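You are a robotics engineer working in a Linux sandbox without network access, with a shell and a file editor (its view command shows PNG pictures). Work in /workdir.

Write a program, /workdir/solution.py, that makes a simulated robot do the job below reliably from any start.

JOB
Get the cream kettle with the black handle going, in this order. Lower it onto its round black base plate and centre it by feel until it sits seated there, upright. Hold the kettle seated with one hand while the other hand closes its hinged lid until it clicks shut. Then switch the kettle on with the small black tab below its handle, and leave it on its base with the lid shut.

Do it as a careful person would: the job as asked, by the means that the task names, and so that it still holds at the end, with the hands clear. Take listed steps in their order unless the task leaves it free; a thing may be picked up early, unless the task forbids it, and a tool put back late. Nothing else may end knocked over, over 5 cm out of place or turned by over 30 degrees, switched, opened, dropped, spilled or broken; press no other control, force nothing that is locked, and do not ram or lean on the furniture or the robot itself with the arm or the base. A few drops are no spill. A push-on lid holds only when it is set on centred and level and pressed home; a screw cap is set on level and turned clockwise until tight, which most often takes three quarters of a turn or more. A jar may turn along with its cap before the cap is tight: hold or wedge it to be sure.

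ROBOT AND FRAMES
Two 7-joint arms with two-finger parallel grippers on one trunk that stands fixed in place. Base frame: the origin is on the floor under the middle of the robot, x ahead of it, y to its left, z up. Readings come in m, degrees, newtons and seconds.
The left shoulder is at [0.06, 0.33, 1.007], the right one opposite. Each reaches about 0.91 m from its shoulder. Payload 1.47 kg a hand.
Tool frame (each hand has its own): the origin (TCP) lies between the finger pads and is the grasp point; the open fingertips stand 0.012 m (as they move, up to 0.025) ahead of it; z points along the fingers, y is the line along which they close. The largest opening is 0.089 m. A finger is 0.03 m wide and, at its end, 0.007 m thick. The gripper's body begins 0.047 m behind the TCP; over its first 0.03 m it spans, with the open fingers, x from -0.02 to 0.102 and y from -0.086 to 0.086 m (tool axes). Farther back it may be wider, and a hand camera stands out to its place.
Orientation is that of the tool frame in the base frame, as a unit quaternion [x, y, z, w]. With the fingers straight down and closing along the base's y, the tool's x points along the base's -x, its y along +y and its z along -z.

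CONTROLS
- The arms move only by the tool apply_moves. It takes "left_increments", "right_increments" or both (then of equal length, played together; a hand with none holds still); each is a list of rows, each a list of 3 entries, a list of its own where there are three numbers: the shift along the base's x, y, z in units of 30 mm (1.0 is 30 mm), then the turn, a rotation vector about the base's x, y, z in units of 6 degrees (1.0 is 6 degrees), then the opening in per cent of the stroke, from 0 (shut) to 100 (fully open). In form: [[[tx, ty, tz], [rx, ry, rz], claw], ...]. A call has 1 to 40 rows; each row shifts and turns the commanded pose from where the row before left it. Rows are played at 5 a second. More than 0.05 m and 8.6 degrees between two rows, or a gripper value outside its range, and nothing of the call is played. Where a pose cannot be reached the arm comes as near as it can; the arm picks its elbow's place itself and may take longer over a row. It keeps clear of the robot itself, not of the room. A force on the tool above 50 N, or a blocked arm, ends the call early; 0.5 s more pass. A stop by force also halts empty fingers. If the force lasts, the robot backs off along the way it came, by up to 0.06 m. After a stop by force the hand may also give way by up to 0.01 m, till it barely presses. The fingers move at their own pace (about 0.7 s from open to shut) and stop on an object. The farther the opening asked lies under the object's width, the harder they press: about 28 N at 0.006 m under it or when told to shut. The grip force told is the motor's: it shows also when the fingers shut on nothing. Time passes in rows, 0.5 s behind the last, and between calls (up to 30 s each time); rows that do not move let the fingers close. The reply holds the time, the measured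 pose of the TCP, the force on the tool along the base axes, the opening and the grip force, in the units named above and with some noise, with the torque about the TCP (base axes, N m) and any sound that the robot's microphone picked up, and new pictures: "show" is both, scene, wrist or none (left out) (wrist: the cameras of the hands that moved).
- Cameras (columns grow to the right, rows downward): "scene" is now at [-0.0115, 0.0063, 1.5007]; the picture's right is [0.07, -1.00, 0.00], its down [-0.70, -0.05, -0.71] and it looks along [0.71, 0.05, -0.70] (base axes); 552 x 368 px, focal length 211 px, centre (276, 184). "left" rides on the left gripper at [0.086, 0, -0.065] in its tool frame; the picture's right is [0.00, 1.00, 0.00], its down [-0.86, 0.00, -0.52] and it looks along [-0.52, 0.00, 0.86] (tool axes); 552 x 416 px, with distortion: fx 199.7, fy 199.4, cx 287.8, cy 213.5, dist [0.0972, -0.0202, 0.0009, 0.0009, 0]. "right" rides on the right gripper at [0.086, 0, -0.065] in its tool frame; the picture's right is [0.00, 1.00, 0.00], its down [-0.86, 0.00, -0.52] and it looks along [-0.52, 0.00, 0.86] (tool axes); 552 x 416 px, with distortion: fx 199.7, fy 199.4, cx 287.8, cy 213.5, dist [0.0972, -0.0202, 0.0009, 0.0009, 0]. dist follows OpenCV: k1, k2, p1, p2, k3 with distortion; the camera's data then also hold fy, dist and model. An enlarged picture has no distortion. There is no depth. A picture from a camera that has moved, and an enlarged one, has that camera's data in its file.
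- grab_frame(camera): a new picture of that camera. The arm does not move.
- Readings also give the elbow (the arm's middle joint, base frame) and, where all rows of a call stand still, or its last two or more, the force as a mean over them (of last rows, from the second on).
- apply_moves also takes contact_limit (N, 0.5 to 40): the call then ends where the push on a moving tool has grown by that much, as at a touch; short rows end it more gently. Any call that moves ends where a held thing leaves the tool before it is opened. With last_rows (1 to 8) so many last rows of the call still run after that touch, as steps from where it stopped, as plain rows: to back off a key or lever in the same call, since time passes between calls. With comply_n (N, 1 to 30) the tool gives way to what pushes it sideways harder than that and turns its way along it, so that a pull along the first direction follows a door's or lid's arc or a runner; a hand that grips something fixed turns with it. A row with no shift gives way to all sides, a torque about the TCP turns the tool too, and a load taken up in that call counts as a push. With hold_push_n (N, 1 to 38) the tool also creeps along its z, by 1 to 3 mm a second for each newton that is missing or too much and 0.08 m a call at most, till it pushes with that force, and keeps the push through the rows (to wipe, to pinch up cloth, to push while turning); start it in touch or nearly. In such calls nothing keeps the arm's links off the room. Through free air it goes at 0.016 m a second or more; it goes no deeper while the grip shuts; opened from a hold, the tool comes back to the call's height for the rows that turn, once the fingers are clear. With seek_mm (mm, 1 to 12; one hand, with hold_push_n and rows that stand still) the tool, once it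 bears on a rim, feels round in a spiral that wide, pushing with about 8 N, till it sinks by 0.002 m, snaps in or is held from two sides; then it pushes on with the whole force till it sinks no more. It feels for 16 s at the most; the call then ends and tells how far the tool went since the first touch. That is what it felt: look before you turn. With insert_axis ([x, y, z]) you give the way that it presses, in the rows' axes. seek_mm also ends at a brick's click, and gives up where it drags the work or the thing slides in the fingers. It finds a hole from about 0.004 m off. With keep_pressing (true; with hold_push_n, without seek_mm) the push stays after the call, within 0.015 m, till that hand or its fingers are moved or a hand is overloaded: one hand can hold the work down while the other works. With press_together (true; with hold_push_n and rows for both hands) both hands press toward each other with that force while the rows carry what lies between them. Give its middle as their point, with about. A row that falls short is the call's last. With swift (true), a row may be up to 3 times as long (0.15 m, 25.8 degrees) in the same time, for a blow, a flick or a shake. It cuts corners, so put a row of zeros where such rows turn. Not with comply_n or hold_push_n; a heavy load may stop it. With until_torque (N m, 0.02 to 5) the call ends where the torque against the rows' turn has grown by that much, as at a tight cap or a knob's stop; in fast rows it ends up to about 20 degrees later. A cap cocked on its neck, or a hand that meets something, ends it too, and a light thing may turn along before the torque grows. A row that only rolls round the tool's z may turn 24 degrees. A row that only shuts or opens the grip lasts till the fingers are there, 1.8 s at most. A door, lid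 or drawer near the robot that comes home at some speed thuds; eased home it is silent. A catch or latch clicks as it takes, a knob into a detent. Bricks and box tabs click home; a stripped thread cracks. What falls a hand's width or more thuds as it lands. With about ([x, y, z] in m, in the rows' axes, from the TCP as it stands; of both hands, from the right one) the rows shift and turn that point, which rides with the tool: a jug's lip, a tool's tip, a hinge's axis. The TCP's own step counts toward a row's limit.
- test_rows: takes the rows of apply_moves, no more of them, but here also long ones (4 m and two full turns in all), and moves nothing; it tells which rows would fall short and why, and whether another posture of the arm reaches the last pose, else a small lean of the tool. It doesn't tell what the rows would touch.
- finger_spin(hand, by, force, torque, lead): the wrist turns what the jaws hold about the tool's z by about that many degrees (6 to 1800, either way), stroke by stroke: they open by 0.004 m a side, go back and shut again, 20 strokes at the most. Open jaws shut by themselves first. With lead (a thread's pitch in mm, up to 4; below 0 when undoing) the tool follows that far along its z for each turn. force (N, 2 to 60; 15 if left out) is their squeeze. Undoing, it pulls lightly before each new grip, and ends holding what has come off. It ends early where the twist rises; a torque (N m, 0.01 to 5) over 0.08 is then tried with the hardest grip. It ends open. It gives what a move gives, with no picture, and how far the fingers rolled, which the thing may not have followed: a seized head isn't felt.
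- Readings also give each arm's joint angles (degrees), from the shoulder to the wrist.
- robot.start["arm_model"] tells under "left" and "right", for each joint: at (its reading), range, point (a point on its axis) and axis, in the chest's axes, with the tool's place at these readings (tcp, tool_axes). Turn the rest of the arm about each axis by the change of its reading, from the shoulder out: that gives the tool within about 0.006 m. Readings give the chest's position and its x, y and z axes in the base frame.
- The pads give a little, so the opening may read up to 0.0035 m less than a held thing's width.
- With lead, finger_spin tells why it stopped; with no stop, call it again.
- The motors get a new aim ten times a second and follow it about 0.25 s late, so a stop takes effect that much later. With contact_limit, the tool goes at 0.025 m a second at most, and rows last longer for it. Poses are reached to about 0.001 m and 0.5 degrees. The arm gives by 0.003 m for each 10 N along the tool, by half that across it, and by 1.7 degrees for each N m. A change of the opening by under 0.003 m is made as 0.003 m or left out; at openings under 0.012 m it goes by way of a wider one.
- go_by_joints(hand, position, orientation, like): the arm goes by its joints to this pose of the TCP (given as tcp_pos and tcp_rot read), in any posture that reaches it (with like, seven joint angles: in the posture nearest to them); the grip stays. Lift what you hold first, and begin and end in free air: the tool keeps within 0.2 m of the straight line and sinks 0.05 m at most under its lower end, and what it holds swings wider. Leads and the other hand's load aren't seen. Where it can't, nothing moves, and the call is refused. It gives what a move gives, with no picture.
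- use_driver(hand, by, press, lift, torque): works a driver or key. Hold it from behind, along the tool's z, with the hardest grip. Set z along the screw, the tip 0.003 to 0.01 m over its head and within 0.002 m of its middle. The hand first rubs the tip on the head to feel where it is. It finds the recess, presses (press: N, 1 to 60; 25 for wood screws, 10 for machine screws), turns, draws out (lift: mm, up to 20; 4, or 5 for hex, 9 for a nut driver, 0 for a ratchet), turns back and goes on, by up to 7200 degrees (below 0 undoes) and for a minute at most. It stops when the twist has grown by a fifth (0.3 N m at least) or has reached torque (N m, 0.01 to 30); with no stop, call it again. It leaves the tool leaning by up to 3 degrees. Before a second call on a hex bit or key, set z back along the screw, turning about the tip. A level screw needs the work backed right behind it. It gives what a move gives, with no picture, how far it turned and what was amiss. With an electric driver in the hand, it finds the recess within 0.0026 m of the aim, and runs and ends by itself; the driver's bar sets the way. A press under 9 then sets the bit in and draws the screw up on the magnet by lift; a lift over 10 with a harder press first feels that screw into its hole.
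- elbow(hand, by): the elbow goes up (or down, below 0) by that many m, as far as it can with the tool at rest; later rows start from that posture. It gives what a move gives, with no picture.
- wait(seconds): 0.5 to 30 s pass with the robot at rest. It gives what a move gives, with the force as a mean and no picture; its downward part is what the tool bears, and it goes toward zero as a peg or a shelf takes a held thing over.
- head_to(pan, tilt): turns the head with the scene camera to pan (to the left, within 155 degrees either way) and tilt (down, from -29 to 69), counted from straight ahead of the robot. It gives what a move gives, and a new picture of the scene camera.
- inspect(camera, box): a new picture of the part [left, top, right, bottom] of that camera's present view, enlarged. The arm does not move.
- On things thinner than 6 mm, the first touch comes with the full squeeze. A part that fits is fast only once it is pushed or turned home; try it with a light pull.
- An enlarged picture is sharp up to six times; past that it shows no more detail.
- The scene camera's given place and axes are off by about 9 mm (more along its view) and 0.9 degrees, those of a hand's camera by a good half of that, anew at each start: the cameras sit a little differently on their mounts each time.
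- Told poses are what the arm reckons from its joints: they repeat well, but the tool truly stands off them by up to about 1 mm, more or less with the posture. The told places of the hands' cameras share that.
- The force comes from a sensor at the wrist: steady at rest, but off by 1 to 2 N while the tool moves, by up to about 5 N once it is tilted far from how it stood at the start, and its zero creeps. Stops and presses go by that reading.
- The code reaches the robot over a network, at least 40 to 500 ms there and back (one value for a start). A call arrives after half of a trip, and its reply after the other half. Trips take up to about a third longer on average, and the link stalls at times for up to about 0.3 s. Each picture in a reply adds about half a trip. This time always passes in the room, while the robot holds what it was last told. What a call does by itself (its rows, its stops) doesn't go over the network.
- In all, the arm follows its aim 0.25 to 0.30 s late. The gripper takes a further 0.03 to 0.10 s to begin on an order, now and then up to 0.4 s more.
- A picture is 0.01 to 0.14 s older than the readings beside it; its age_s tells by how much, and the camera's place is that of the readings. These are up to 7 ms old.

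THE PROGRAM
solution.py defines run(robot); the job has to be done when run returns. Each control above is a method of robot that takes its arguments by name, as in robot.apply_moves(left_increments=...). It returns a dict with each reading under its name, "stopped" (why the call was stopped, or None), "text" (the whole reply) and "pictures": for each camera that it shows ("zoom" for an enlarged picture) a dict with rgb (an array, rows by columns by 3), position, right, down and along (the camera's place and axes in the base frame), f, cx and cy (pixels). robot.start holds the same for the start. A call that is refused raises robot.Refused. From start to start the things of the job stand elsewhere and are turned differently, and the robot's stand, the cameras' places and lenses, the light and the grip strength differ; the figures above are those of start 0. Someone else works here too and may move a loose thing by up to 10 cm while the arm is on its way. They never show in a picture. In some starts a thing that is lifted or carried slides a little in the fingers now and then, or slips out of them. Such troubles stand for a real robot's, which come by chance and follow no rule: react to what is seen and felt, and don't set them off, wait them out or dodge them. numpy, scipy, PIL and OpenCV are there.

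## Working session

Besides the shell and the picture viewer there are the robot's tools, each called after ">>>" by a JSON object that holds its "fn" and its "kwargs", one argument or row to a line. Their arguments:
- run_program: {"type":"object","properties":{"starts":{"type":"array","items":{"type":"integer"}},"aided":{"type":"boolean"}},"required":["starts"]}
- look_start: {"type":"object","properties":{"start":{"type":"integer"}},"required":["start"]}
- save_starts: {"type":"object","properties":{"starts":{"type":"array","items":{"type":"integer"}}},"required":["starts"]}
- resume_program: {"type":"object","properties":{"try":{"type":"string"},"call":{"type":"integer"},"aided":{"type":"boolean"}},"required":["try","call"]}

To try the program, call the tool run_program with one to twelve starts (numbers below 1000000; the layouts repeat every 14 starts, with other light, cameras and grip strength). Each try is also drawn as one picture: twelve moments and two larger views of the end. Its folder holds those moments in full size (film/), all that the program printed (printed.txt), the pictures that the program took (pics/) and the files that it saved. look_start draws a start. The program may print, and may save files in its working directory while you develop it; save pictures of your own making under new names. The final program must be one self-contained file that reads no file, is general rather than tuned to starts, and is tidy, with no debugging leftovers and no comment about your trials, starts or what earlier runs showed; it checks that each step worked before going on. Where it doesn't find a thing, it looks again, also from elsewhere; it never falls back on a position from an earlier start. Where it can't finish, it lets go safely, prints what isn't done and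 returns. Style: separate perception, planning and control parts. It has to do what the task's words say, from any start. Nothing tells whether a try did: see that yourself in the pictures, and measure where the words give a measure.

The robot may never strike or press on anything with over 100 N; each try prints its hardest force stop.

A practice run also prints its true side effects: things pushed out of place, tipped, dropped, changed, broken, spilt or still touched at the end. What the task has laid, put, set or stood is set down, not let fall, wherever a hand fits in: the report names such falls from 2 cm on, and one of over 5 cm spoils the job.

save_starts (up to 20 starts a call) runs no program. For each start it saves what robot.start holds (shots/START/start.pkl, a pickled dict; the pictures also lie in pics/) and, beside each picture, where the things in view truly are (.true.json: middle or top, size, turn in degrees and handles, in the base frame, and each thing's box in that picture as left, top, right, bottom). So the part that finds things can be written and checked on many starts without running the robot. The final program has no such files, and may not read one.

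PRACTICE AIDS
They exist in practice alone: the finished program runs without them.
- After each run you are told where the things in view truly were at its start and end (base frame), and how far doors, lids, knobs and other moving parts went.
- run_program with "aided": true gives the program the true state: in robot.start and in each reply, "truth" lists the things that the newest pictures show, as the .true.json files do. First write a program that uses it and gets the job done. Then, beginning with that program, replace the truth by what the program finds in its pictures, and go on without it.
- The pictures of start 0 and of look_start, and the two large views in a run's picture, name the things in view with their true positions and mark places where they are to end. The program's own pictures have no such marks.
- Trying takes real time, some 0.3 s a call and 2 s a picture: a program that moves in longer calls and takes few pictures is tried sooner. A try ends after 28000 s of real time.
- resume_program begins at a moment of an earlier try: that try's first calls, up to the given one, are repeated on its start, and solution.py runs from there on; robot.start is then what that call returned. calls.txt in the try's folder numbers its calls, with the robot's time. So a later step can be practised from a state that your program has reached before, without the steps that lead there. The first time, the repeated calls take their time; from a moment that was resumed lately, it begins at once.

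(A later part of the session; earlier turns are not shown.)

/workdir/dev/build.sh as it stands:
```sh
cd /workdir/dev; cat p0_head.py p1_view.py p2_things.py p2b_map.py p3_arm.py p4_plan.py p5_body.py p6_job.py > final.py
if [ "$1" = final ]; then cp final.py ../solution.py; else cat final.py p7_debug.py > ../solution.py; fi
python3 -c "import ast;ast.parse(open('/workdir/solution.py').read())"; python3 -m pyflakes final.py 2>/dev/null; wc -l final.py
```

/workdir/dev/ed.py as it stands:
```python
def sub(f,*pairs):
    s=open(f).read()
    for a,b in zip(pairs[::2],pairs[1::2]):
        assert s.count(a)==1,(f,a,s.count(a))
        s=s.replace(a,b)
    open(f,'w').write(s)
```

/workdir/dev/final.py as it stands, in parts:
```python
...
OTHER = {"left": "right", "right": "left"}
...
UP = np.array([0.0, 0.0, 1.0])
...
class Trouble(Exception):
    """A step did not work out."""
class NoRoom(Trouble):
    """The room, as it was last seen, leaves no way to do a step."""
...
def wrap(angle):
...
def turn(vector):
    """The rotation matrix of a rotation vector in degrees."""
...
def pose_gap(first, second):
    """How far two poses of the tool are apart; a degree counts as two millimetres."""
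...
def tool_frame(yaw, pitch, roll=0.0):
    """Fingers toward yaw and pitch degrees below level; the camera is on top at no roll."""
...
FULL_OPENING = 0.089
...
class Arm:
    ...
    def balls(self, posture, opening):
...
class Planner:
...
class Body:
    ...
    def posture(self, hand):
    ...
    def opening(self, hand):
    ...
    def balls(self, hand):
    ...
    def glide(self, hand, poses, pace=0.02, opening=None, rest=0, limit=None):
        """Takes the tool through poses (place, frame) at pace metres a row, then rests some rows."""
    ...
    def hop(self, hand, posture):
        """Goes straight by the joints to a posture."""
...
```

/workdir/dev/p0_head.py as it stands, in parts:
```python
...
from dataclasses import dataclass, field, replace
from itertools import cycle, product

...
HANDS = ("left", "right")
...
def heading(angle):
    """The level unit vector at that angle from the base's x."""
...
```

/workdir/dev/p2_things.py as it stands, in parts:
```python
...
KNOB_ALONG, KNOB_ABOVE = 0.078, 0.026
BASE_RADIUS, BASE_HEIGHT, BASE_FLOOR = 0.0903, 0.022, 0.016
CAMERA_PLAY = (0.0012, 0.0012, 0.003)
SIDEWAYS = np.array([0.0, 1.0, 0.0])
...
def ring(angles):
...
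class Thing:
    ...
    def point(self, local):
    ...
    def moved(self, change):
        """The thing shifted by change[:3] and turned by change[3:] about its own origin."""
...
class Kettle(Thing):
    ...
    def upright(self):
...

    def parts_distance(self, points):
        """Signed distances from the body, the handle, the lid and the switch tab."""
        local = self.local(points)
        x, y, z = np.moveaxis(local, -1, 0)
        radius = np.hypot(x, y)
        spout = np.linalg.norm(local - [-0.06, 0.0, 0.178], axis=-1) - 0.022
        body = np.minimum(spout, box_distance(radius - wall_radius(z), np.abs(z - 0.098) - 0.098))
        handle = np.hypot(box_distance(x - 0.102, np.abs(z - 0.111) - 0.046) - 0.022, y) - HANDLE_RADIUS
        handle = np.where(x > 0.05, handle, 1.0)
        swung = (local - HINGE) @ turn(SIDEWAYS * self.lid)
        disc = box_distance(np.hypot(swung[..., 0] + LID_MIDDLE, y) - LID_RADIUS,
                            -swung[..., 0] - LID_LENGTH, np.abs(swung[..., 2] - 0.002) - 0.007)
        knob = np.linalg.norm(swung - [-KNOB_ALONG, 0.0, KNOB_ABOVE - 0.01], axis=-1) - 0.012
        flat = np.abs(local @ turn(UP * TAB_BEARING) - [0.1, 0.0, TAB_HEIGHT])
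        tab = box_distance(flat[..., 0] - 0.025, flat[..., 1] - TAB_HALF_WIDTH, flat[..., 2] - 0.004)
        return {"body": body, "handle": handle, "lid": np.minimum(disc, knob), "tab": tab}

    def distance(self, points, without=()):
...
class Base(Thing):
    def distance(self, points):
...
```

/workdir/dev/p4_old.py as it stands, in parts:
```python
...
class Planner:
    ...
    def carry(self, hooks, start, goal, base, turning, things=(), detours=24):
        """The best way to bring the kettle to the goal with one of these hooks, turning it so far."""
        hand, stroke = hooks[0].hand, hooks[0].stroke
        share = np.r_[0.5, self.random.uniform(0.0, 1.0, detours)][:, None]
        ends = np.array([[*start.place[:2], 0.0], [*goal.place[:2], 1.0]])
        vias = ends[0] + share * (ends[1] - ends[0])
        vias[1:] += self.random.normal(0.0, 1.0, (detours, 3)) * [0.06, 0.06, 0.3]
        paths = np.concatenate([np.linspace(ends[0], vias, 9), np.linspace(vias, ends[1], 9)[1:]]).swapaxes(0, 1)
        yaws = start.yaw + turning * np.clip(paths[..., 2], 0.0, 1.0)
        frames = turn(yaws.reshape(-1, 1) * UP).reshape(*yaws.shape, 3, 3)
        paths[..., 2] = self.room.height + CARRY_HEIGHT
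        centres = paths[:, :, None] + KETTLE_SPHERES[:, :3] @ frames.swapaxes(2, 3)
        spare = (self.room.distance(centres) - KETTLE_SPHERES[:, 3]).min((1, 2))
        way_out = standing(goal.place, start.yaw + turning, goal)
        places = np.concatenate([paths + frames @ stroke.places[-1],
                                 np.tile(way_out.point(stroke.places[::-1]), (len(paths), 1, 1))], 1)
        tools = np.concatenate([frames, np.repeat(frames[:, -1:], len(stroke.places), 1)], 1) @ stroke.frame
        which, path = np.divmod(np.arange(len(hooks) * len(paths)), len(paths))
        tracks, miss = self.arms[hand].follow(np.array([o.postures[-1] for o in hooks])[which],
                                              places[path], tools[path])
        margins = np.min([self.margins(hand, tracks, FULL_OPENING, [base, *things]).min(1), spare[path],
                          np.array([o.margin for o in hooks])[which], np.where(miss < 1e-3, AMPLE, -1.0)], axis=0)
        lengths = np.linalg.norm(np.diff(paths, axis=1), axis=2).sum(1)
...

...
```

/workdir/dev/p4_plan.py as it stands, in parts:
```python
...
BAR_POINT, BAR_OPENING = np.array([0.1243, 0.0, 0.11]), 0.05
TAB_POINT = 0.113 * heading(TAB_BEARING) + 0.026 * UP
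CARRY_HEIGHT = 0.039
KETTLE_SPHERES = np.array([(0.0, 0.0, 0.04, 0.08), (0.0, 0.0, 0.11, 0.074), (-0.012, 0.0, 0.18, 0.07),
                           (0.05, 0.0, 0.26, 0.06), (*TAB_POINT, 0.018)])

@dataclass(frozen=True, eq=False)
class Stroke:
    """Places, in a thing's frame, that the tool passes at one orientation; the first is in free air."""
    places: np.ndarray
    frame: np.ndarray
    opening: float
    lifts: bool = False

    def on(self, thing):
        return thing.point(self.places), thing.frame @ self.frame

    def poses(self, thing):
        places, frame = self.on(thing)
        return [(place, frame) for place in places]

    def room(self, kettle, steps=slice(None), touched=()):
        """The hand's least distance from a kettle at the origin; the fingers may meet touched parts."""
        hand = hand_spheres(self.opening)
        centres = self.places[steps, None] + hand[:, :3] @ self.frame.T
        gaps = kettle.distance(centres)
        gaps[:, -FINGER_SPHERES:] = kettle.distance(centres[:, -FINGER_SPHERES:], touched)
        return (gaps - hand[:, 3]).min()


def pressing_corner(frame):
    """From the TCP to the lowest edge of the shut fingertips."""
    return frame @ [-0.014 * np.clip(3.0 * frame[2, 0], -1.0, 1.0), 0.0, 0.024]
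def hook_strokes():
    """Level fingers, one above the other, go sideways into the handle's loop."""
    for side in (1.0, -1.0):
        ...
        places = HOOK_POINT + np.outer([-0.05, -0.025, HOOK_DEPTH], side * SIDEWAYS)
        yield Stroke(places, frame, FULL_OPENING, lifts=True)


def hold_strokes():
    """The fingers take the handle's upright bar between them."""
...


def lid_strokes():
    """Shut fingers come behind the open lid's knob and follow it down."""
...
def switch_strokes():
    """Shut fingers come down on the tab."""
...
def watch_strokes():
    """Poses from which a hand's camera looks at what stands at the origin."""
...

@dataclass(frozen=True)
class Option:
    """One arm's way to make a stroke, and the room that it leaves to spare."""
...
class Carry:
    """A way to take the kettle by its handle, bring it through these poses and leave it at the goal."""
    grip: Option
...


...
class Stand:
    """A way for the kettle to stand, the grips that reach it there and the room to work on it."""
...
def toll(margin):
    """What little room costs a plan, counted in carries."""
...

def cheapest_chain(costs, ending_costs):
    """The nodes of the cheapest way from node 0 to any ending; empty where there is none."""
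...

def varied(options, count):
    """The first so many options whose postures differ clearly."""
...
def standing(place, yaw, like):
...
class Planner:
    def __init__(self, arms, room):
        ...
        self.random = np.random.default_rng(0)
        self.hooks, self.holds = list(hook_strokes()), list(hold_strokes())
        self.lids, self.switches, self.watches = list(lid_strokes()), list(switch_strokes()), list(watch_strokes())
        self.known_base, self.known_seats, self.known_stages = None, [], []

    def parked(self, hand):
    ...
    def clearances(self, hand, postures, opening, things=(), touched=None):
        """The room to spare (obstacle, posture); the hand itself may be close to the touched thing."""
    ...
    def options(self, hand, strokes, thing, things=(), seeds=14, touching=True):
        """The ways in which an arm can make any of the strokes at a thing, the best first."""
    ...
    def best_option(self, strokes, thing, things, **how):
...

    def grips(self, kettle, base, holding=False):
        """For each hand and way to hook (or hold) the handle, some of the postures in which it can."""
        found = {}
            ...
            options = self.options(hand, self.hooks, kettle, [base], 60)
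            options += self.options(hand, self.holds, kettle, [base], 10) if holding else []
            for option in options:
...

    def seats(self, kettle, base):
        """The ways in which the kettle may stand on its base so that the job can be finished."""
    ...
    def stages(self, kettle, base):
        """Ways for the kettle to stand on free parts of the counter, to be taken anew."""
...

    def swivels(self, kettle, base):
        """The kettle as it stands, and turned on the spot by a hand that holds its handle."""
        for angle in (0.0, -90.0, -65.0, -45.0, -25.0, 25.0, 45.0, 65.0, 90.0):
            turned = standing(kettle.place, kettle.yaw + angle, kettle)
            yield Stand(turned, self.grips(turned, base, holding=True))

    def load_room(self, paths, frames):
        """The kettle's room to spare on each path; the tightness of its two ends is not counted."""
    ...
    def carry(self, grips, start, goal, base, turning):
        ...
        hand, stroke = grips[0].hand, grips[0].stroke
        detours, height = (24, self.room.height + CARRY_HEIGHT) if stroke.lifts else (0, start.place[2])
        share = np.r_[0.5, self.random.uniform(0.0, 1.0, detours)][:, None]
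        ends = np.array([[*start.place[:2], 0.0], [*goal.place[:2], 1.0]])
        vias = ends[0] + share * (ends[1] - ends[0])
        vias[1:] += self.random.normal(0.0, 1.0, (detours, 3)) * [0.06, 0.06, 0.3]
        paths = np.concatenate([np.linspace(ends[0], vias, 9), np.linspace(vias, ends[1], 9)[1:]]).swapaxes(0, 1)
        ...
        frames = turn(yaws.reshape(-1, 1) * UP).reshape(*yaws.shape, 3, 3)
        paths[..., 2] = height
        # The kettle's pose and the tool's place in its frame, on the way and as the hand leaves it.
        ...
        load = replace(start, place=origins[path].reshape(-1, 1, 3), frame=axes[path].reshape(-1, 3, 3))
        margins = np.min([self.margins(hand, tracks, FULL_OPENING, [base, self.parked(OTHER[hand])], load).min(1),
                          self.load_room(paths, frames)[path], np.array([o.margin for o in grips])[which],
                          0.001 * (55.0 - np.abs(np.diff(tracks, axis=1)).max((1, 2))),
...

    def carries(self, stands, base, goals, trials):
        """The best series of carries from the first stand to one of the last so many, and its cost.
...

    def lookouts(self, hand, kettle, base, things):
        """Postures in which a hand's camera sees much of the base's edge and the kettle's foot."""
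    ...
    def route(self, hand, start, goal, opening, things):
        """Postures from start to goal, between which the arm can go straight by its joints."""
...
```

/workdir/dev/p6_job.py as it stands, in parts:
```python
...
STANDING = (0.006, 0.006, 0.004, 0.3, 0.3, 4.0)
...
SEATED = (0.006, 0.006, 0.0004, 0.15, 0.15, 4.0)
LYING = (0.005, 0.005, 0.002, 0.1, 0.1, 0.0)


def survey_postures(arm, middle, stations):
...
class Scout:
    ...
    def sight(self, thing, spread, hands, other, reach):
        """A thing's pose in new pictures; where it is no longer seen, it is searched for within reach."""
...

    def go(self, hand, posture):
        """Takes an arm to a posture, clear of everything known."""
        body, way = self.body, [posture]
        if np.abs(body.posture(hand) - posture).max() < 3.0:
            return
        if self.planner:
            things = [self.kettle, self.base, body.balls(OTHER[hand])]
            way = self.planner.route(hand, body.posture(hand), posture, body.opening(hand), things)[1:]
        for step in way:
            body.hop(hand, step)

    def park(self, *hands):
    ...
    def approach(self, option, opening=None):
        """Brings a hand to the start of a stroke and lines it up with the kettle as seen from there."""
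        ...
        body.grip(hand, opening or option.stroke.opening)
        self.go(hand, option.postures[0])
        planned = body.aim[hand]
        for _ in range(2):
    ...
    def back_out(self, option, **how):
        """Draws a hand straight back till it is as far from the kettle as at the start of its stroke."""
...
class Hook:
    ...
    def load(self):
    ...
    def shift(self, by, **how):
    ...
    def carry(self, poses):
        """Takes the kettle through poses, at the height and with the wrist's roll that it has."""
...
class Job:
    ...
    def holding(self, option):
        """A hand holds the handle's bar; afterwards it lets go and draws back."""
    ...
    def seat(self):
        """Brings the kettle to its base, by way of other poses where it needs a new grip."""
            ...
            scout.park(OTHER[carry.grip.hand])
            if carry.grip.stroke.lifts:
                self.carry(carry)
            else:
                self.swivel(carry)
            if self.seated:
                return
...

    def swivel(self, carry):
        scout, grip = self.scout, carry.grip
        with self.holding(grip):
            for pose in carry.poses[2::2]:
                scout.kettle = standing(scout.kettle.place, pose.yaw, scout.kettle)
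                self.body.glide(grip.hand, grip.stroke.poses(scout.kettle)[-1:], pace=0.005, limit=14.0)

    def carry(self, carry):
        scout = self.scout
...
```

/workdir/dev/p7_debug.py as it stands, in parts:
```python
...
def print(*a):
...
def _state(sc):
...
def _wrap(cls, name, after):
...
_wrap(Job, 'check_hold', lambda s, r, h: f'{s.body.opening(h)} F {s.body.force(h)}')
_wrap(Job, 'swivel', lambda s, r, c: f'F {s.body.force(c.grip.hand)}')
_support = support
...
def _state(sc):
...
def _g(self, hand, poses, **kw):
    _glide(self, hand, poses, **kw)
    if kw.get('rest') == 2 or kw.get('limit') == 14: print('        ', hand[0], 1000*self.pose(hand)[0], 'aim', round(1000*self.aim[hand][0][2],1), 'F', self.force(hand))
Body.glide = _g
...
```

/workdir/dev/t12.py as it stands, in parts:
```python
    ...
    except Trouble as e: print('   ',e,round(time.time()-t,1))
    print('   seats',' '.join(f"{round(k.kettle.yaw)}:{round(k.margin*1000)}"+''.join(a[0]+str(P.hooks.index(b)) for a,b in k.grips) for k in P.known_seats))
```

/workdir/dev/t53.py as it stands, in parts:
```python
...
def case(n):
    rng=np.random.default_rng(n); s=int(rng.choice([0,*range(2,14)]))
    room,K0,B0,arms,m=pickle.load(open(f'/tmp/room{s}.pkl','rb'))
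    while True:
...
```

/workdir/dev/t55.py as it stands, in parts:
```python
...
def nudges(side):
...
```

```bash
cd /workdir/dev; mkdir -p bak024; cp p[0-7]*.py bak024/; python3 - <<'E'
from ed import sub
sub('p2_things.py',
'''BASE_RADIUS, BASE_HEIGHT, BASE_FLOOR''','''PIVOT = np.array([-0.03, 0.0, 0.0])
BASE_RADIUS, BASE_HEIGHT, BASE_FLOOR''',
'''    def parts_distance(self, points):''','''    def pushed_round(self, angle):
        """Where the kettle slides to as its handle is pushed sideways."""
        lever = self.frame @ PIVOT
        return self.moved(np.r_[lever - turn(UP * angle) @ lever, UP * angle])

    def parts_distance(self, points):''')
sub('p4_plan.py',
'''    """Places, in a thing's frame, that the tool passes at one orientation; the first is in free air."""
    places: np.ndarray
    frame: np.ndarray
    opening: float
    lifts: bool = False
''','''    """Places, in a thing's frame, that the tool passes at one orientation; the first is in free air.

    From the last one, some strokes can turn the kettle within a range, and some can lift it."""
    places: np.ndarray
    frame: np.ndarray
    opening: float
    turns: tuple = (0.0, 0.0)
    lifts: bool = False
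''',
'''        yield Stroke(places, frame, FULL_OPENING, lifts=True)
''','''        yield Stroke(places, frame, FULL_OPENING, (-240.0, 240.0), lifts=True)


def nudge_strokes():
    """Shut fingers come beside the handle's upright bar, to push it round."""
    for side, aside in product((1.0, -1.0), range(-60, 61, 20)):
        for pitch, roll in product((20.0, 40.0, 60.0, 75.0), range(0, 360, 90)):
            frame = tool_frame(90.0 * side + aside, pitch, roll)
            tips = BAR_POINT + 0.01 * UP - np.outer([0.03, 0.03, 0.02], side * SIDEWAYS)
            places = tips - np.outer([0.064, 0.034, 0.014], frame[:, 2])
            stroke = Stroke(places, frame, 0.0, tuple(sorted((0.0, 95.0 * side))))
            if stroke.room(Kettle(np.zeros(3)), touched=("handle",)) > 0.006:
                yield stroke
''',
'''    """A way to take the kettle by its handle, bring it through these poses and leave it at the goal."""''',
'''    """A way to bring the kettle, by its handle, through these poses and to leave it at the goal."""''',
'''def cheapest_chain(costs, ending_costs):''','''@dataclass
class Leg:
    """A carry from one stand to another. It is taken to have room until it has been worked out."""
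    grips: list
    turning: float
    effort: float
    margin: float
    carry: Carry = None

    def cost(self):
        return self.effort + toll(self.margin)


def likely_legs(start, goal):
    """The carries that the grips common to both stands may allow, either way round."""
    short = wrap(goal.kettle.yaw - start.kettle.yaw)
    for (hand, stroke), taking in start.grips.items():
        if leaving := goal.grips.get((hand, stroke)):
            change = cdist(*([o.postures[-1] for o in side] for side in (taking, leaving)), "chebyshev").min()
            for turning in (short, short - math.copysign(360.0, short)):
                if stroke.turns[0] < turning < stroke.turns[1]:
                    effort = 1.0 + 0.002 * abs(turning) + (change / 200.0) ** 2
                    yield Leg(taking, turning, effort, min(taking[0].margin, leaving[0].margin))


def cheapest_chain(costs, ending_costs):''',
'''        self.hooks, self.holds = list(hook_strokes()), list(hold_strokes())
        self.lids, self.switches, self.watches = list(lid_strokes()), list(switch_strokes()), list(watch_strokes())
''','''        self.hooks, self.nudges = list(hook_strokes()), list(nudge_strokes())
        self.holds, self.lids = list(hold_strokes()), list(lid_strokes())
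        self.switches, self.watches = list(switch_strokes()), list(watch_strokes())
''',
'''    def grips(self, kettle, base, holding=False):
        """For each hand and way to hook (or hold) the handle, some of the postures in which it can."""''',
'''    def grips(self, kettle, base, nudging=False):
        """For each hand and way to hook (or nudge) the handle, some of the postures in which it can."""''',
'''            options += self.options(hand, self.holds, kettle, [base], 10) if holding else []''',
'''            options += self.options(hand, self.nudges, kettle, [base], 14) if nudging else []''',
'''        """The kettle as it stands, and turned on the spot by a hand that holds its handle."""
        for angle in (0.0, -90.0, -65.0, -45.0, -25.0, 25.0, 45.0, 65.0, 90.0):
            turned = standing(kettle.place, kettle.yaw + angle, kettle)
            yield Stand(turned, self.grips(turned, base, holding=True))
''','''        """The kettle as it stands, and pushed round by its handle as far as it stays clear of the base."""
        yield Stand(kettle, self.grips(kettle, base, nudging=True))
        rim = base.point(BASE_RADIUS * ring(np.arange(0.0, 360.0, 5.0)) + BASE_HEIGHT * UP)
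        for side in (1.0, -1.0):
            for angle in range(15, 91, 15):
                turned = kettle.pushed_round(side * angle)
                if turned.distance(rim).min() < 0.005:
                    break
                yield Stand(turned, self.grips(turned, base, nudging=True))
''',
'''        margins = np.min([self.margins(hand, tracks, FULL_OPENING, [base, self.parked(OTHER[hand])], load).min(1),
''','''        things = [base, self.parked(OTHER[hand])]
        margins = np.min([self.margins(hand, tracks, stroke.opening, things, load).min(1),
''')
s=open('p4_plan.py').read()
a=s.index('    def carries(self'); b=s.index('    def lookouts(')
s=s[:a]+'''    def carries(self, stands, seats, base, trials):
        """The best series of carries from the first stand to one of the seats, and its cost."""
        endings = np.r_[np.full(len(stands), np.inf), [toll(seat.margin) for seat in seats]]
        starts, stands = len(stands), [*stands, *seats]
        legs = {(a, b): list(likely_legs(stands[a], stands[b]))
                for a in range(starts) for b in range(1, len(stands)) if a != b}
        costs = np.full((len(stands), len(stands)), np.inf)
        for pair, choices in legs.items():
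            costs[pair] = min(map(Leg.cost, choices), default=np.inf)
        for _ in range(trials):
            chain = cheapest_chain(costs, endings)
            if not chain:
                break
            series = {pair: min(legs[pair], key=Leg.cost) for pair in zip(chain, chain[1:])}
            if all(leg.carry for leg in series.values()):
                return [leg.carry for leg in series.values()], sum(map(Leg.cost, series.values())) + endings[chain[-1]]
            (a, b), leg = next(item for item in series.items() if not item[1].carry)
            leg.carry = self.carry(leg.grips, stands[a].kettle, stands[b].kettle, base, leg.turning)
            leg.margin = leg.carry.margin
            costs[a, b] = min(map(Leg.cost, legs[a, b]))
        return [], np.inf

    def next_carry(self, kettle, base):
        """Straight onto the base where there is room for that; else to a pose for a new grip."""
        if self.known_base is None or np.linalg.norm(self.known_base.place - base.place) > 0.01:
            self.known_base, self.known_seats, self.known_stages = base, list(self.seats(kettle, base)), []
        start, seats = Stand(kettle, self.grips(kettle, base)), self.known_seats
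        if not seats:
            raise NoRoom("the arms have no room to work at the base")
        plans = [self.carries([start], seats, base, 60)]
        if plans[0][1] > 2.8:
            self.known_stages = self.known_stages or list(self.stages(kettle, base))
            plans.append(self.carries([start, *self.known_stages], seats, base, 400))
        if plans[-1][1] > 4.0:
            plans.append(self.carries([*self.swivels(kettle, base), *self.known_stages], seats, base, 400))
        carries = min(plans, key=lambda plan: plan[1])[0]
        if not carries:
            raise NoRoom("the arms have no room to bring the kettle to its base")
        return carries[0]

'''+s[b:]
open('p4_plan.py','w').write(s)
sub('p6_job.py',
'''            if carry.grip.stroke.lifts:
                self.carry(carry)
            else:
                self.swivel(carry)
''','''            if carry.grip.stroke.lifts:
                self.carry(carry)
            else:
                self.nudge(carry)
''',
'''    def swivel(self, carry):
        scout, grip = self.scout, carry.grip
        with self.holding(grip):
            for pose in carry.poses[2::2]:
                scout.kettle = standing(scout.kettle.place, pose.yaw, scout.kettle)
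                self.body.glide(grip.hand, grip.stroke.poses(scout.kettle)[-1:], pace=0.005, limit=14.0)
''','''    def nudge(self, carry):
        """Pushes the handle round with the fingertips, to where a hand has room to get into it."""
        scout, body, hand, stroke = self.scout, self.body, carry.grip.hand, carry.grip.stroke
        poses, start = scout.approach(carry.grip), scout.kettle.upright()
        try:
            body.glide(hand, poses, pace=0.01, limit=9.0)
            for angle in np.linspace(0.0, wrap(carry.goal.yaw - start.yaw), 9)[1:]:
                scout.kettle = start.pushed_round(angle)
                body.glide(hand, stroke.poses(scout.kettle)[-1:], pace=0.005, limit=9.0)
        finally:
            scout.back_out(carry.grip)
''',
'''    def go(self, hand, posture):
        """Takes an arm to a posture, clear of everything known."""
        body, way = self.body, [posture]
        if np.abs(body.posture(hand) - posture).max() < 3.0:
            return
        if self.planner:
            things = [self.kettle, self.base, body.balls(OTHER[hand])]
            way = self.planner.route(hand, body.posture(hand), posture, body.opening(hand), things)[1:]
        for step in way:
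            body.hop(hand, step)
''','''    def way(self, hand, posture):
        """Postures from an arm's present one to that one, clear of everything known."""
        body, start = self.body, self.body.posture(hand)
        if np.abs(start - posture).max() < 3.0:
            return [start]
        if not self.planner:
            return [start, posture]
        things = [self.kettle, self.base, body.balls(OTHER[hand])]
        return self.planner.route(hand, start, posture, body.opening(hand), things)

    def go(self, hand, posture):
        for step in self.way(hand, posture)[1:]:
            self.body.hop(hand, step)

    def draw_near(self, hand, posture):
        """Takes an arm to a posture at the kettle; on the way it stops to see that the kettle is still there."""
        way, looks = self.way(hand, posture), list(LOOK_AT_GAPS)
        for start, end in zip(way, way[1:]):
            line = np.linspace(start, end, 60)
            gaps = self.planner.clearances(hand, line, self.body.opening(hand), [self.kettle])[-1]
            while looks and gaps.min() < looks[0]:
                if stop := np.argmax(gaps < looks.pop(0)):
                    self.body.hop(hand, line[stop])
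                    self.check_in_place(hand)
            self.body.hop(hand, end)

    def check_in_place(self, hand):
        seen = self.kettle
        with suppress(Trouble):
            seen = self.sight(self.kettle, STANDING, [hand], self.base, 0.15)
        if pose_gap((seen.place, seen.frame), (self.kettle.place, self.kettle.frame)) > 0.025:
            self.kettle = seen
            raise Trouble("the kettle has been moved")
''',
'''        self.go(hand, option.postures[0])
        planned''','''        self.draw_near(hand, option.postures[0])
        planned''',
'''LYING = (0.005, 0.005, 0.002, 0.1, 0.1, 0.0)
''','''LYING = (0.005, 0.005, 0.002, 0.1, 0.1, 0.0)
LOOK_AT_GAPS = (0.12, 0.06)
''')
sub('p7_debug.py',"_wrap(Job, 'swivel',","_wrap(Scout, 'check_in_place', lambda s, r, h: f'{h} {1000*s.body.pose(h)[0]} ' + _state(s))\n_wrap(Job, 'nudge',","kw.get('limit') == 14","kw.get('limit') == 9")
E
bash build.sh; export OMP_NUM_THREADS=1 OPENBLAS_NUM_THREADS=1; (python3 t53.py 18 45 71 90 95 69 75 4 5 27 > a.txt 2>&1 &  python3 t53.py 91 42 44 70 98 > b.txt 2>&1; python3 t12.py 1 >> b.txt;  wait); cat a.txt b.txt
```

```text
1878 final.py
18 12 [49. 13.] 45 [76.  2.] 5 Sl25 Cr4 Cl11 16
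45 13 [51. 14.] 10 [86. 12.] 7 Sl22 Cl22 7
71 13 [46. 15.] 49 [64. -1.] 19 Sl1 FAIL e way 30
90 9 [48.  9.] -29 [78.  2.] 4 FAIL  bring the kettle to its base 6
95 6 [52.  0.] -43 [70. 12.] 11 FAIL  bring the kettle to its base 8
69 0 [46. 19.] 80 [84.  7.] 6 FAIL  bring the kettle to its base 7
75 9 [43. 10.] 76 [71. 14.] 7 Sl25 Sl9 Cl15 Cl8 15
4 10 [46. 21.] -151 [76.  9.] 6 Cl5 5
5 9 [38.  8.] -23 [64.  8.] 7 Cl9 6
27 0 [38. -0.] -74 [85. 10.] 7 Cr5 8
91 10 [42. 19.] -37 [75.  4.] 5 FAIL  bring the kettle to its base 113
42 2 [49. 16.] -134 [71.  9.] 10 Cl7 6
44 9 [44. 20.] 154 [79. -1.] 2 Cl25 Cl8 5
70 9 [49.  3.] 167 [79. 12.] 6 Cr25 Cl8 7
98 5 [42. -5.] -75 [69.  3.] 10 Cr3 9
1 hooks {'r0': 25}
   carry right 25 -43 -> -58 [ 0.53 -0.15  0.86] [-12.   7.  -1. 143. 117.  76. -63.] 4 32.5
   swivel right 25 -58 -> -148 [ 0.49 -0.14  0.86] [  1.  38.   7.  51.   4. 104.  35.] 3 57.7
   carry right 17 -148 -> 104 [ 0.62 -0.51  0.87] [-14.  33.  -2. 104.  52. 121. 122.] 3 57.8
   seats 104:19r1
```

```bash
cd /workdir/dev; cat > t56.py <<'E'
import sys; args=sys.argv[1:]; sys.argv=sys.argv[:1]
exec(open('t53.py').read())
for n in map(int,args):
    s,room,K,B,arms=case(n); P=Planner(arms,room)
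    S=list(P.swivels(K,B)); print(n,[(round(st.kettle.yaw),len(st.grips),sum(b.lifts for a,b in st.grips)) for st in S])
    for st in S[1:]:
        L=list(likely_legs(S[0],st)); ms=[P.carry(l.grips,K,st.kettle,B,l.turning).margin for l in L]
        if L: print('   ',round(st.kettle.yaw),len(L),sorted([round(1000*m) for m in ms])[::-1][:6], 'hooks',[round(1000*o[0].margin) for k,o in st.grips.items() if k[1].lifts])
    seats=list(P.seats(K,B)); print('   seats',' '.join(f"{round(k.kettle.yaw)}:{round(k.margin*1000)}"+''.join(a[0]+str(P.hooks.index(b)) for a,b in k.grips) for k in seats))
    st=list(P.stages(K,B)); print('   stages',len(st),{tuple((100*x.kettle.place[:2]).round().tolist()) for x in st})
E
python3 t56.py 71 90 95 69 91
```

```text
71 [(49, 14, 0), (64, 37, 1), (79, 49, 0), (94, 48, 0), (109, 51, 1), (124, 74, 2), (139, 89, 2), (34, 6, 0), (19, 8, 0), (4, 18, 0), (-11, 39, 2), (-26, 52, 2), (-41, 73, 2)]
    64 3 [25, 25, 5] hooks [8]
    79 1 [5] hooks []
    94 1 [6] hooks []
    109 1 [-35] hooks [0]
    124 3 [-3, -22, -34] hooks [25, 25]
    139 3 [1, -19, -27] hooks [25, 25]
    34 2 [20, 20] hooks []
    19 1 [-7] hooks []
    4 1 [-6] hooks []
    -11 3 [-6, -19, -20] hooks [6, 6]
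    -26 3 [-5, -19, -19] hooks [19, 19]
    -41 6 [-4, -18, -18, -64, -64, -64] hooks [25, 21]
   seats 104:23l1r1 112:24l1r1 120:24l1r1 128:24l1 136:24l1r1 144:25l1r1 152:25l1r1 160:25l1r1 168:25l0r1 176:25l0r1 -176:25l0 -168:25l0 -160:25l0r0 -152:25l0r0 -144:25l0r0 -136:25l0r0 -128:25r0 -120:25l0r0 -112:5l0r0
   stages 73 {(72.0, 18.0), (48.0, 24.0), (63.0, 21.0), (54.0, 18.0), (48.0, 12.0), (57.0, 27.0)}
90 [(-29, 7, 0), (-14, 2, 0), (1, 2, 0), (16, 2, 0), (31, 6, 0), (46, 2, 0), (61, 5, 0), (-44, 4, 0), (-59, 41, 0), (-74, 73, 2), (-89, 90, 2), (-104, 93, 2), (-119, 85, 2)]
   seats -160:24l0 -152:25l0 -144:25l0 -136:16l0r0
   stages 60 {(48.0, 15.0), (42.0, 9.0), (63.0, 18.0), (42.0, 21.0), (54.0, 21.0), (57.0, 12.0)}
95 [(-43, 15, 0), (-28, 4, 0), (-13, 8, 1), (2, 10, 0), (17, 13, 0), (32, 15, 1), (47, 27, 1), (-58, 45, 2), (-73, 68, 2), (-88, 85, 2), (-103, 95, 2), (-118, 108, 2), (-133, 119, 2)]
   seats 160:1l1r1 168:24l1r1 -144:25l0 -136:25l0r0 -128:25l0r0 -120:25l0r0 -112:25l0r0 -104:25l0r0 -96:25l0r0 -88:25l0r0 -80:16l0r0
   stages 63 {(48.0, 27.0), (57.0, -3.0), (66.0, -39.0), (48.0, 0.0), (48.0, 9.0)}
69 [(80, 36, 0), (95, 46, 0), (110, 42, 0), (125, 68, 2), (140, 93, 2), (155, 101, 1), (170, 108, 3), (65, 21, 0), (50, 5, 0), (35, 7, 0), (20, 5, 0), (5, 16, 0), (-10, 21, 2)]
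    155 1 [-58] hooks [25]
    170 1 [-58] hooks [25, 25, 25]
    65 13 [24, 15, 15, 14, 12, 10] hooks []
    50 2 [-1000, -1000] hooks []
    5 2 [-36, -36] hooks []
    -10 2 [-36, -36] hooks [25, 25]
   seats -152:25l0 -144:25l0 -136:25l0 -128:25l0 -120:25l0r0 -112:9l0r0
   stages 81 {(60.0, 18.0), (54.0, 0.0), (45.0, 0.0), (45.0, 9.0), (66.0, 24.0), (45.0, 30.0)}
91 [(-37, 69, 2), (-22, 52, 2), (-7, 30, 2), (8, 21, 0), (23, 14, 0), (38, 17, 0), (53, 16, 0), (-52, 90, 2), (-67, 109, 2), (-82, 114, 2), (-97, 96, 2), (-112, 86, 0), (-127, 95, 0)]
    -22 43 [25, 25, 25, 25, 25, 25] hooks [25, 25]
    -7 24 [25, 25, 25, 25, 25, 25] hooks [12, 12]
    8 17 [25, 25, 25, 25, 25, 25] hooks []
    23 14 [25, 25, 25, 25, 25, 25] hooks []
    38 17 [25, 25, 25, 25, 25, 25] hooks []
    53 13 [25, 25, 25, 25, 25, 25] hooks []
    -52 9 [25, 25, 25, 25, 25, 25] hooks [25, 15]
    -67 11 [25, 25, 25, 25, 25, 25] hooks [25, 25]
    -82 11 [25, 25, 25, 25, 25, 25] hooks [22, 22]
    -97 11 [25, 25, 25, 25, 25, 24] hooks [14, 2]
    -112 9 [25, 25, 25, 25, 25, 25] hooks []
    -127 9 [25, 25, 25, 25, 25, 23] hooks []
   seats -176:25l0 -168:25l0 -160:24l0 -152:18l0 -144:1l0r0
   stages 67 {(45.0, 33.0), (54.0, 18.0), (63.0, 27.0), (45.0, 15.0), (54.0, 27.0), (45.0, 24.0)}
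```

```bash
cd /workdir/dev; cat > t57.py <<'E'
import sys; args=sys.argv[1:]; sys.argv=sys.argv[:1]
exec(open('t53.py').read())
s,room,K,B,arms=case(91); P=Planner(arms,room)
seats=list(P.seats(K,B)); st=list(P.stages(K,B)); S=Stand(K,P.grips(K,B))
print([(k[0],P.hooks.index(k[1])) for k in S.grips], room.distance((B.place+0.05*UP)[None]))
for seat in seats[:3]:
    print(round(seat.kettle.yaw),[(round(1000*o.margin),o.postures[-1].round().tolist()) for k,v in seat.grips.items() for o in v][:3])
    ms=[]
    for x in st:
        for l in likely_legs(x,seat):
            if abs(l.turning)<45: ms.append((round(1000*P.carry(l.grips,x.kettle,seat.kettle,B,l.turning).margin),(100*x.kettle.place[:2]).round().tolist(),round(x.kettle.yaw)))
    print(sorted(ms)[::-1][:5])
ms=[]
for x in st:
    for l in likely_legs(S,x):
        ms.append((round(1000*P.carry(l.grips,K,x.kettle,B,l.turning).margin),l.grips[0].hand,(100*x.kettle.place[:2]).round().tolist(),round(x.kettle.yaw),[k[0][0]+str(P.hooks.index(k[1])) for k in x.grips]))
print(len(ms),sorted(ms)[::-1][:12])
E
python3 t57.py
```

```text
[('left', 0), ('right', 0)] [0.11]
-176 [(22, [7.0, 37.0, 2.0, 94.0, 97.0, 80.0, 138.0]), (22, [21.0, 38.0, -17.0, 95.0, 105.0, 89.0, 139.0]), (22, [39.0, 45.0, -42.0, 96.0, 118.0, 100.0, 143.0])]
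[(22, [54.0, 27.0], -140), (22, [54.0, 18.0], -140), (22, [54.0, 18.0], -160), (22, [45.0, 33.0], -160), (22, [45.0, 24.0], -160)]
-168 [(22, [7.0, 33.0, 5.0, 100.0, 105.0, 72.0, 134.0]), (22, [-8.0, 36.0, 25.0, 100.0, 97.0, 63.0, 132.0]), (22, [26.0, 34.0, -18.0, 101.0, 113.0, 81.0, 136.0])]
[(22, [54.0, 27.0], -140), (22, [54.0, 18.0], -140), (22, [54.0, 18.0], -160), (22, [45.0, 24.0], 180), (22, [45.0, 24.0], -160)]
-160 [(22, [9.0, 30.0, 7.0, 104.0, 114.0, 64.0, 129.0]), (22, [-8.0, 34.0, 28.0, 103.0, 108.0, 55.0, 126.0]), (22, [29.0, 31.0, -17.0, 105.0, 121.0, 72.0, 133.0])]
[(22, [63.0, 27.0], -120), (22, [54.0, 27.0], -140), (22, [54.0, 18.0], -140), (22, [54.0, 18.0], -160), (22, [45.0, 33.0], -160)]
76 [(25, 'left', [63.0, 27.0], -40, ['l0', 'r0']), (25, 'left', [63.0, 27.0], -60, ['l0', 'r0']), (25, 'left', [63.0, 27.0], -80, ['l0', 'r0']), (25, 'left', [54.0, 27.0], -40, ['l0', 'r0']), (25, 'left', [54.0, 27.0], -60, ['l0', 'r0']), (25, 'left', [54.0, 27.0], -80, ['l0', 'r0']), (25, 'left', [54.0, 18.0], -60, ['l0', 'r0']), (25, 'left', [54.0, 18.0], -80, ['l0', 'r0']), (25, 'left', [54.0, 18.0], -100, ['l0', 'r0']), (25, 'left', [45.0, 33.0], 0, ['l0', 'r0']), (25, 'left', [45.0, 33.0], -20, ['l0', 'r0']), (25, 'left', [45.0, 33.0], -40, ['l0'])]
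```

```bash
cd /workdir/dev; python3 - <<'E'
from ed import sub
s=open('p4_plan.py').read()
def cut(s,a,b,new):
    i=s.index(a); j=s.index(b,i); return s[:i]+new+s[j:]
s=cut(s,'def nudge_strokes():','def hold_strokes():','''def nudge_strokes(angle):
    """Shut fingers come beside the handle's upright bar, push it round by that angle and draw back."""
    side = np.sign(angle)
    kettles = [Kettle(np.zeros(3)).pushed_round(share * angle) for share in NUDGE_SHARES]
    beside = np.array([kettle.point(BAR_POINT + 0.01 * UP - 0.02 * side * SIDEWAYS) for kettle in kettles])
    beside[0] -= 0.012 * side * SIDEWAYS
    depths = np.r_[NUDGE_DEPTH, np.zeros(len(kettles) - 2), NUDGE_DEPTH] + 0.014
    for aside, pitch, roll in product(range(-80, 81, 20), (20.0, 40.0, 60.0, 75.0), range(0, 360, 90)):
        frame = tool_frame(90.0 * side + angle / 2 + aside, pitch, roll)
        stroke = Stroke(beside - np.outer(depths, frame[:, 2]), frame, 0.0)
        if all(stroke.room(kettle, [i], ("handle",)) > 0.006 and stroke.room(kettle, [i]) > -0.012
               for i, kettle in enumerate(kettles)):
            yield stroke


''')
s=cut(s,'def likely_legs(','def cheapest_chain','''@cache
def likely_legs(start, goal):
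    """The carries that the grips common to both stands may allow, either way round."""
    short, legs = wrap(goal.kettle.yaw - start.kettle.yaw), []
    for key in (key for key in start.grips if key in goal.grips):
        taking, leaving = start.grips[key], goal.grips[key]
        change = cdist([o.postures[-1] for o in taking], [o.postures[-1] for o in leaving], "chebyshev").min()
        for turning in (short, short - math.copysign(360.0, short)):
            if abs(turning) < 240.0:
                effort = 1.0 + 0.002 * abs(turning) + (change / 200.0) ** 2
                legs.append(Leg(taking, turning, effort, min(taking[0].margin, leaving[0].margin)))
    return legs


''')
s=cut(s,'    def grips(self','    def seats(','''    def grips(self, kettle, base):
        """For each hand and way to hook the handle, some of the postures in which it can."""
        found = {}
        for hand in HANDS:
            for option in self.options(hand, self.hooks, kettle, [base], 60):
                found.setdefault((hand, option.stroke), []).append(option)
        return {key: varied(options, 10) for key, options in found.items()}

''')
s=cut(s,'    def swivels(','    def load_room(','''    def nudges(self, kettle, base):
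        """The ways to push the kettle round by its handle, where it stands."""
        rim = base.point(BASE_RADIUS * ring(np.arange(0.0, 360.0, 5.0)) + BASE_HEIGHT * UP)
        for angle in (-80.0, -55.0, -30.0, 30.0, 55.0, 80.0):
            poses = [kettle.pushed_round(share * angle) for share in NUDGE_SHARES]
            room = self.load_room(np.array([[pose.place for pose in poses]]), np.array([[p.frame for p in poses]]))[0]
            if room > 0 and min(pose.distance(rim).min() for pose in poses[2:]) > 0.005:
                if option := self.best_option(list(nudge_strokes(angle)), kettle, [base], seeds=30):
                    yield Carry(option, poses, poses[-1], min(option.margin, room))

''')
s=cut(s,'        if plans[-1][1] > 4.0:','        carries = min(plans','''        for nudge in self.nudges(kettle, base) if plans[-1][1] > 4.0 else ():
            turned = Stand(nudge.goal, self.grips(nudge.goal, base))
            cost = self.carries([turned, *self.known_stages], seats, base, 80)[1]
            # Where no way on is known yet, a nudge still helps by turning the kettle toward a seat's heading.
            hope = 8.0 + 0.02 * min(abs(wrap(seat.kettle.yaw - nudge.goal.yaw)) for seat in seats)
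            plans.append(([nudge], 1.0 + toll(nudge.margin) + min(cost, hope)))
''')
open('p4_plan.py','w').write(s)
sub('p4_plan.py',
'''    """Places, in a thing's frame, that the tool passes at one orientation; the first is in free air.

    From the last one, some strokes can turn the kettle within a range, and some can lift it."""
''','''    """Places, in a thing's frame, that the tool passes at one orientation; the first is in free air."""
''','''    turns: tuple = (0.0, 0.0)
''','','(-240.0, 240.0), lifts','lifts',
'''@dataclass(frozen=True)
class Stand:''','''@dataclass(frozen=True, eq=False)
class Stand:''',
'''        self.hooks, self.nudges = list(hook_strokes()), list(nudge_strokes())
        self.holds, self.lids = list(hold_strokes()), list(lid_strokes())
''','''        self.hooks, self.holds, self.lids = list(hook_strokes()), list(hold_strokes()), list(lid_strokes())
''',
'CARRY_HEIGHT = 0.039\n','NUDGE_SHARES, NUDGE_DEPTH = (0.0, 0.0, 0.2, 0.4, 0.6, 0.8, 1.0, 1.0), 0.05\nCARRY_HEIGHT = 0.039\n',
'''        detours, height = (24, self.room.height + CARRY_HEIGHT) if stroke.lifts else (0, start.place[2])
        share = np.r_[0.5, self.random.uniform(0.0, 1.0, detours)][:, None]
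''','''        share = np.r_[0.5, self.random.uniform(0.0, 1.0, 24)][:, None]
''','(0.0, 1.0, (detours, 3))','(0.0, 1.0, vias[1:].shape)','paths[..., 2] = height','paths[..., 2] = self.room.height + CARRY_HEIGHT',
'list(likely_legs(stands[a], stands[b]))','likely_legs(stands[a], stands[b])')
sub('p0_head.py','from itertools','from functools import cache\nfrom itertools')
s=open('p6_job.py').read()
s=cut(s,'    def nudge(self','    def carry(self, carry)','''    def nudge(self, carry):
        """Pushes the handle round with the fingertips, to where a hand has room to get into it."""
        hand, poses = carry.grip.hand, self.scout.approach(carry.grip)
        try:
            for pose, kettle in zip(poses[1:-1], carry.poses[1:]):
                self.body.glide(hand, [pose], pace=0.005, limit=9.0)
                self.scout.kettle = kettle
        finally:
            self.body.shift(hand, poses[-1][0] - poses[-2][0], pace=0.01)

''')
open('p6_job.py','w').write(s)
E
python3 -V; bash build.sh; export OMP_NUM_THREADS=1 OPENBLAS_NUM_THREADS=1; (python3 t53.py 18 45 71 90 95 69 75 4 5 27 > a.txt 2>&1 &  python3 t53.py 91 42 44 70 98 > b.txt 2>&1; python3 t12.py 1 >> b.txt;  wait); cat a.txt b.txt
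```

```text
Python 3.13.15
1879 final.py
18 12 [49. 13.] 45 [76.  2.] 5 Sl15 Cr4 Cl9 15
45 13 [51. 14.] 10 [86. 12.] 7 Sl25 Cl22 7
71 13 [46. 15.] 49 [64. -1.] 19 Sl23 Sl25 Sl8 Sl25 Sl22 Sl25 24
90 9 [48.  9.] -29 [78.  2.] 4 FAIL  bring the kettle to its base 6
95 6 [52.  0.] -43 [70. 12.] 11 FAIL  bring the kettle to its base 8
69 0 [46. 19.] 80 [84.  7.] 6 FAIL  bring the kettle to its base 6
75 9 [43. 10.] 76 [71. 14.] 7 Sl7 Cl16 Cl8 21
4 10 [46. 21.] -151 [76.  9.] 6 Cl5 5
5 9 [38.  8.] -23 [64.  8.] 7 Cl9 6
27 0 [38. -0.] -74 [85. 10.] 7 Cr5 8
91 10 [42. 19.] -37 [75.  4.] 5 Sl25 Sl25 Cl25 Cl22 113
42 2 [49. 16.] -134 [71.  9.] 10 Cl7 7
44 9 [44. 20.] 154 [79. -1.] 2 Cl25 Cl8 6
70 9 [49.  3.] 167 [79. 12.] 6 Cr25 Cl8 7
98 5 [42. -5.] -75 [69.  3.] 10 Cr3 10
1 hooks {'r0': 25}
   swivel right 14 -43 -> -123 [ 0.5  -0.15  0.86] [  16.   66.  -83.   51.  109.  134. -121.] 3 35.4
   carry right 16 -123 -> 104 [ 0.62 -0.51  0.87] [  3.  63. -27.  54.  57. 154. 119.] 4 35.9
   seats 104:19r1
```

```bash
cd /workdir/dev; cat > t58.py <<'E'
import sys; args=sys.argv[1:]; sys.argv=sys.argv[:1]
exec(open('t53.py').read())
def shove_strokes(way,L):
    kettles=[Kettle(share*L*heading(way)) for share in NUDGE_SHARES]
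    for pitch,roll,aside in product((15,35,55),(0,180),(-25,0,25)):
        frame=tool_frame(way+aside,pitch,roll)
        tips=np.array([k.place+0.08*UP-0.08*heading(way) for k in kettles])
        depths=np.r_[NUDGE_DEPTH,np.zeros(len(kettles)-2),NUDGE_DEPTH]+0.014
        st=Stroke(tips-np.outer(depths,frame[:,2]),frame,0.04)
        if st.room(kettles[1],[0,1],("body",))>0.006: yield st
cases=[(n,)+case(n)[1:] for n in (18,71,90,95,69)]
for s,d in ((5,(8,0)),(5,(3,-8)),(6,(6,8)),(9,(10,-1)),(11,(9,-2)),(11,(-5,3))):
    room,K,B,arms,m=pickle.load(open(f'/tmp/room{s}.pkl','rb')); cases.append(((s,d),room,standing(K.place+np.r_[d,0]/100,K.yaw,K),B,arms))
for n,room,K,B,arms in cases:
    P=Planner(arms,room); out=[]
    rim = B.point(BASE_RADIUS * ring(np.arange(0.0, 360.0, 5.0)) + BASE_HEIGHT * UP)
    for way in range(0,360,20):
      for L in (0.07,):
        S=list(shove_strokes(way,L)); G=replace(K,place=K.point(L*heading(way)))
        o=S and G.distance(rim).min()>0.005 and P.best_option(S,K,[B],seeds=30)
        if o: out.append(f"{round(wrap(way+K.yaw))}:m{round(1000*o.margin)}h{[round(1000*v[0].margin) for v in P.grips(G,B).values()]}n{[round(wrap(c.goal.yaw-G.yaw)) for c in P.nudges(G,B)]}")
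    print(n,round(K.yaw),'nudges',[round(wrap(c.goal.yaw-K.yaw)) for c in P.nudges(K,B)],' '.join(out),flush=True)
E
python3 t58.py
```

```text
18 45 nudges [30] 45:m25h[]n[] 65:m25h[]n[] 85:m25h[]n[] 105:m25h[]n[] -75:m25h[25]n[-55, -30, 30] -55:m25h[6]n[-30] -35:m25h[]n[-30] -15:m25h[]n[] 5:m25h[]n[] 25:m25h[]n[]
71 49 nudges [30, 55] 49:m25h[]n[] 69:m25h[]n[] 89:m25h[]n[] 109:m25h[]n[] 129:m25h[]n[] 149:m25h[2]n[-30, 30] -11:m25h[]n[30, 55] 9:m25h[]n[] 29:m25h[]n[]
90 -29 nudges [] -29:m25h[]n[] -9:m25h[]n[] 11:m25h[]n[] 31:m25h[]n[] 51:m25h[]n[] 71:m25h[6, 6]n[] 91:m25h[25, 25]n[30, 55] -69:m25h[]n[] -49:m25h[]n[]
95 -43 nudges [] -43:m25h[]n[] -23:m25h[]n[] 77:m25h[]n[] 97:m25h[15, 15]n[30] -143:m25h[22, 22]n[30] -123:m25h[4]n[] -103:m25h[]n[] -83:m25h[]n[] -63:m25h[]n[]
69 80 nudges [] 80:m25h[4]n[] 100:m25h[]n[] 120:m25h[]n[80] 140:m25h[]n[-30, 80] 160:m17h[]n[-30, 55, 80] -160:m0h[]n[-55, -30, 55, 80] -80:m25h[4]n[-30] -60:m25h[20]n[-30] -40:m25h[11]n[-30] -20:m25h[]n[] 0:m25h[]n[] 20:m25h[]n[] 40:m25h[]n[] 60:m25h[]n[]
(5, (8, 0)) -29 nudges [] -29:m25h[]n[] -9:m25h[]n[] 11:m25h[]n[] 31:m25h[]n[] 51:m25h[]n[] 71:m25h[]n[] 91:m25h[1, 1]n[] 111:m6h[13, 13]n[] -149:m25h[25]n[] -129:m25h[25]n[] -109:m25h[20]n[] -89:m25h[]n[] -69:m25h[]n[] -49:m25h[]n[]
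(5, (3, -8)) -29 nudges [] -29:m25h[]n[] -9:m25h[]n[] 11:m25h[]n[] 31:m25h[]n[] 51:m25h[6]n[] 71:m25h[19]n[] 91:m25h[25]n[] 111:m25h[25, 16]n[-30, 30] -149:m25h[25]n[30] -129:m25h[23]n[] -109:m25h[]n[] -89:m25h[]n[] -69:m25h[]n[] -49:m25h[]n[]
(6, (6, 8)) 96 nudges [] 96:m25h[]n[] 56:m25h[]n[] 76:m25h[]n[]
(9, (10, -1)) -59 nudges [] -59:m25h[]n[] -39:m25h[]n[] -19:m25h[]n[] 41:m25h[]n[] 61:m25h[]n[] 81:m4h[]n[] -79:m25h[]n[]
(11, (9, -2)) 81 nudges [] 81:m25h[]n[] 101:m25h[]n[] 21:m25h[]n[] 41:m25h[]n[] 61:m25h[]n[]
(11, (-5, 3)) 81 nudges [-30] 81:m25h[]n[] 101:m25h[]n[80] 121:m25h[]n[-30, 55, 80] 141:m25h[]n[-30, 55, 80] 161:m25h[]n[-30, 30, 55, 80] -179:m9h[]n[-30, 30, 55, 80] -159:m10h[]n[-55, -30, 30, 55, 80] -79:m17h[1]n[-30] -59:m23h[8, 4]n[-30] -39:m25h[6, 13]n[] -19:m25h[1]n[] 1:m25h[]n[] 21:m25h[2, 2]n[] 41:m25h[]n[] 61:m25h[]n[]
```

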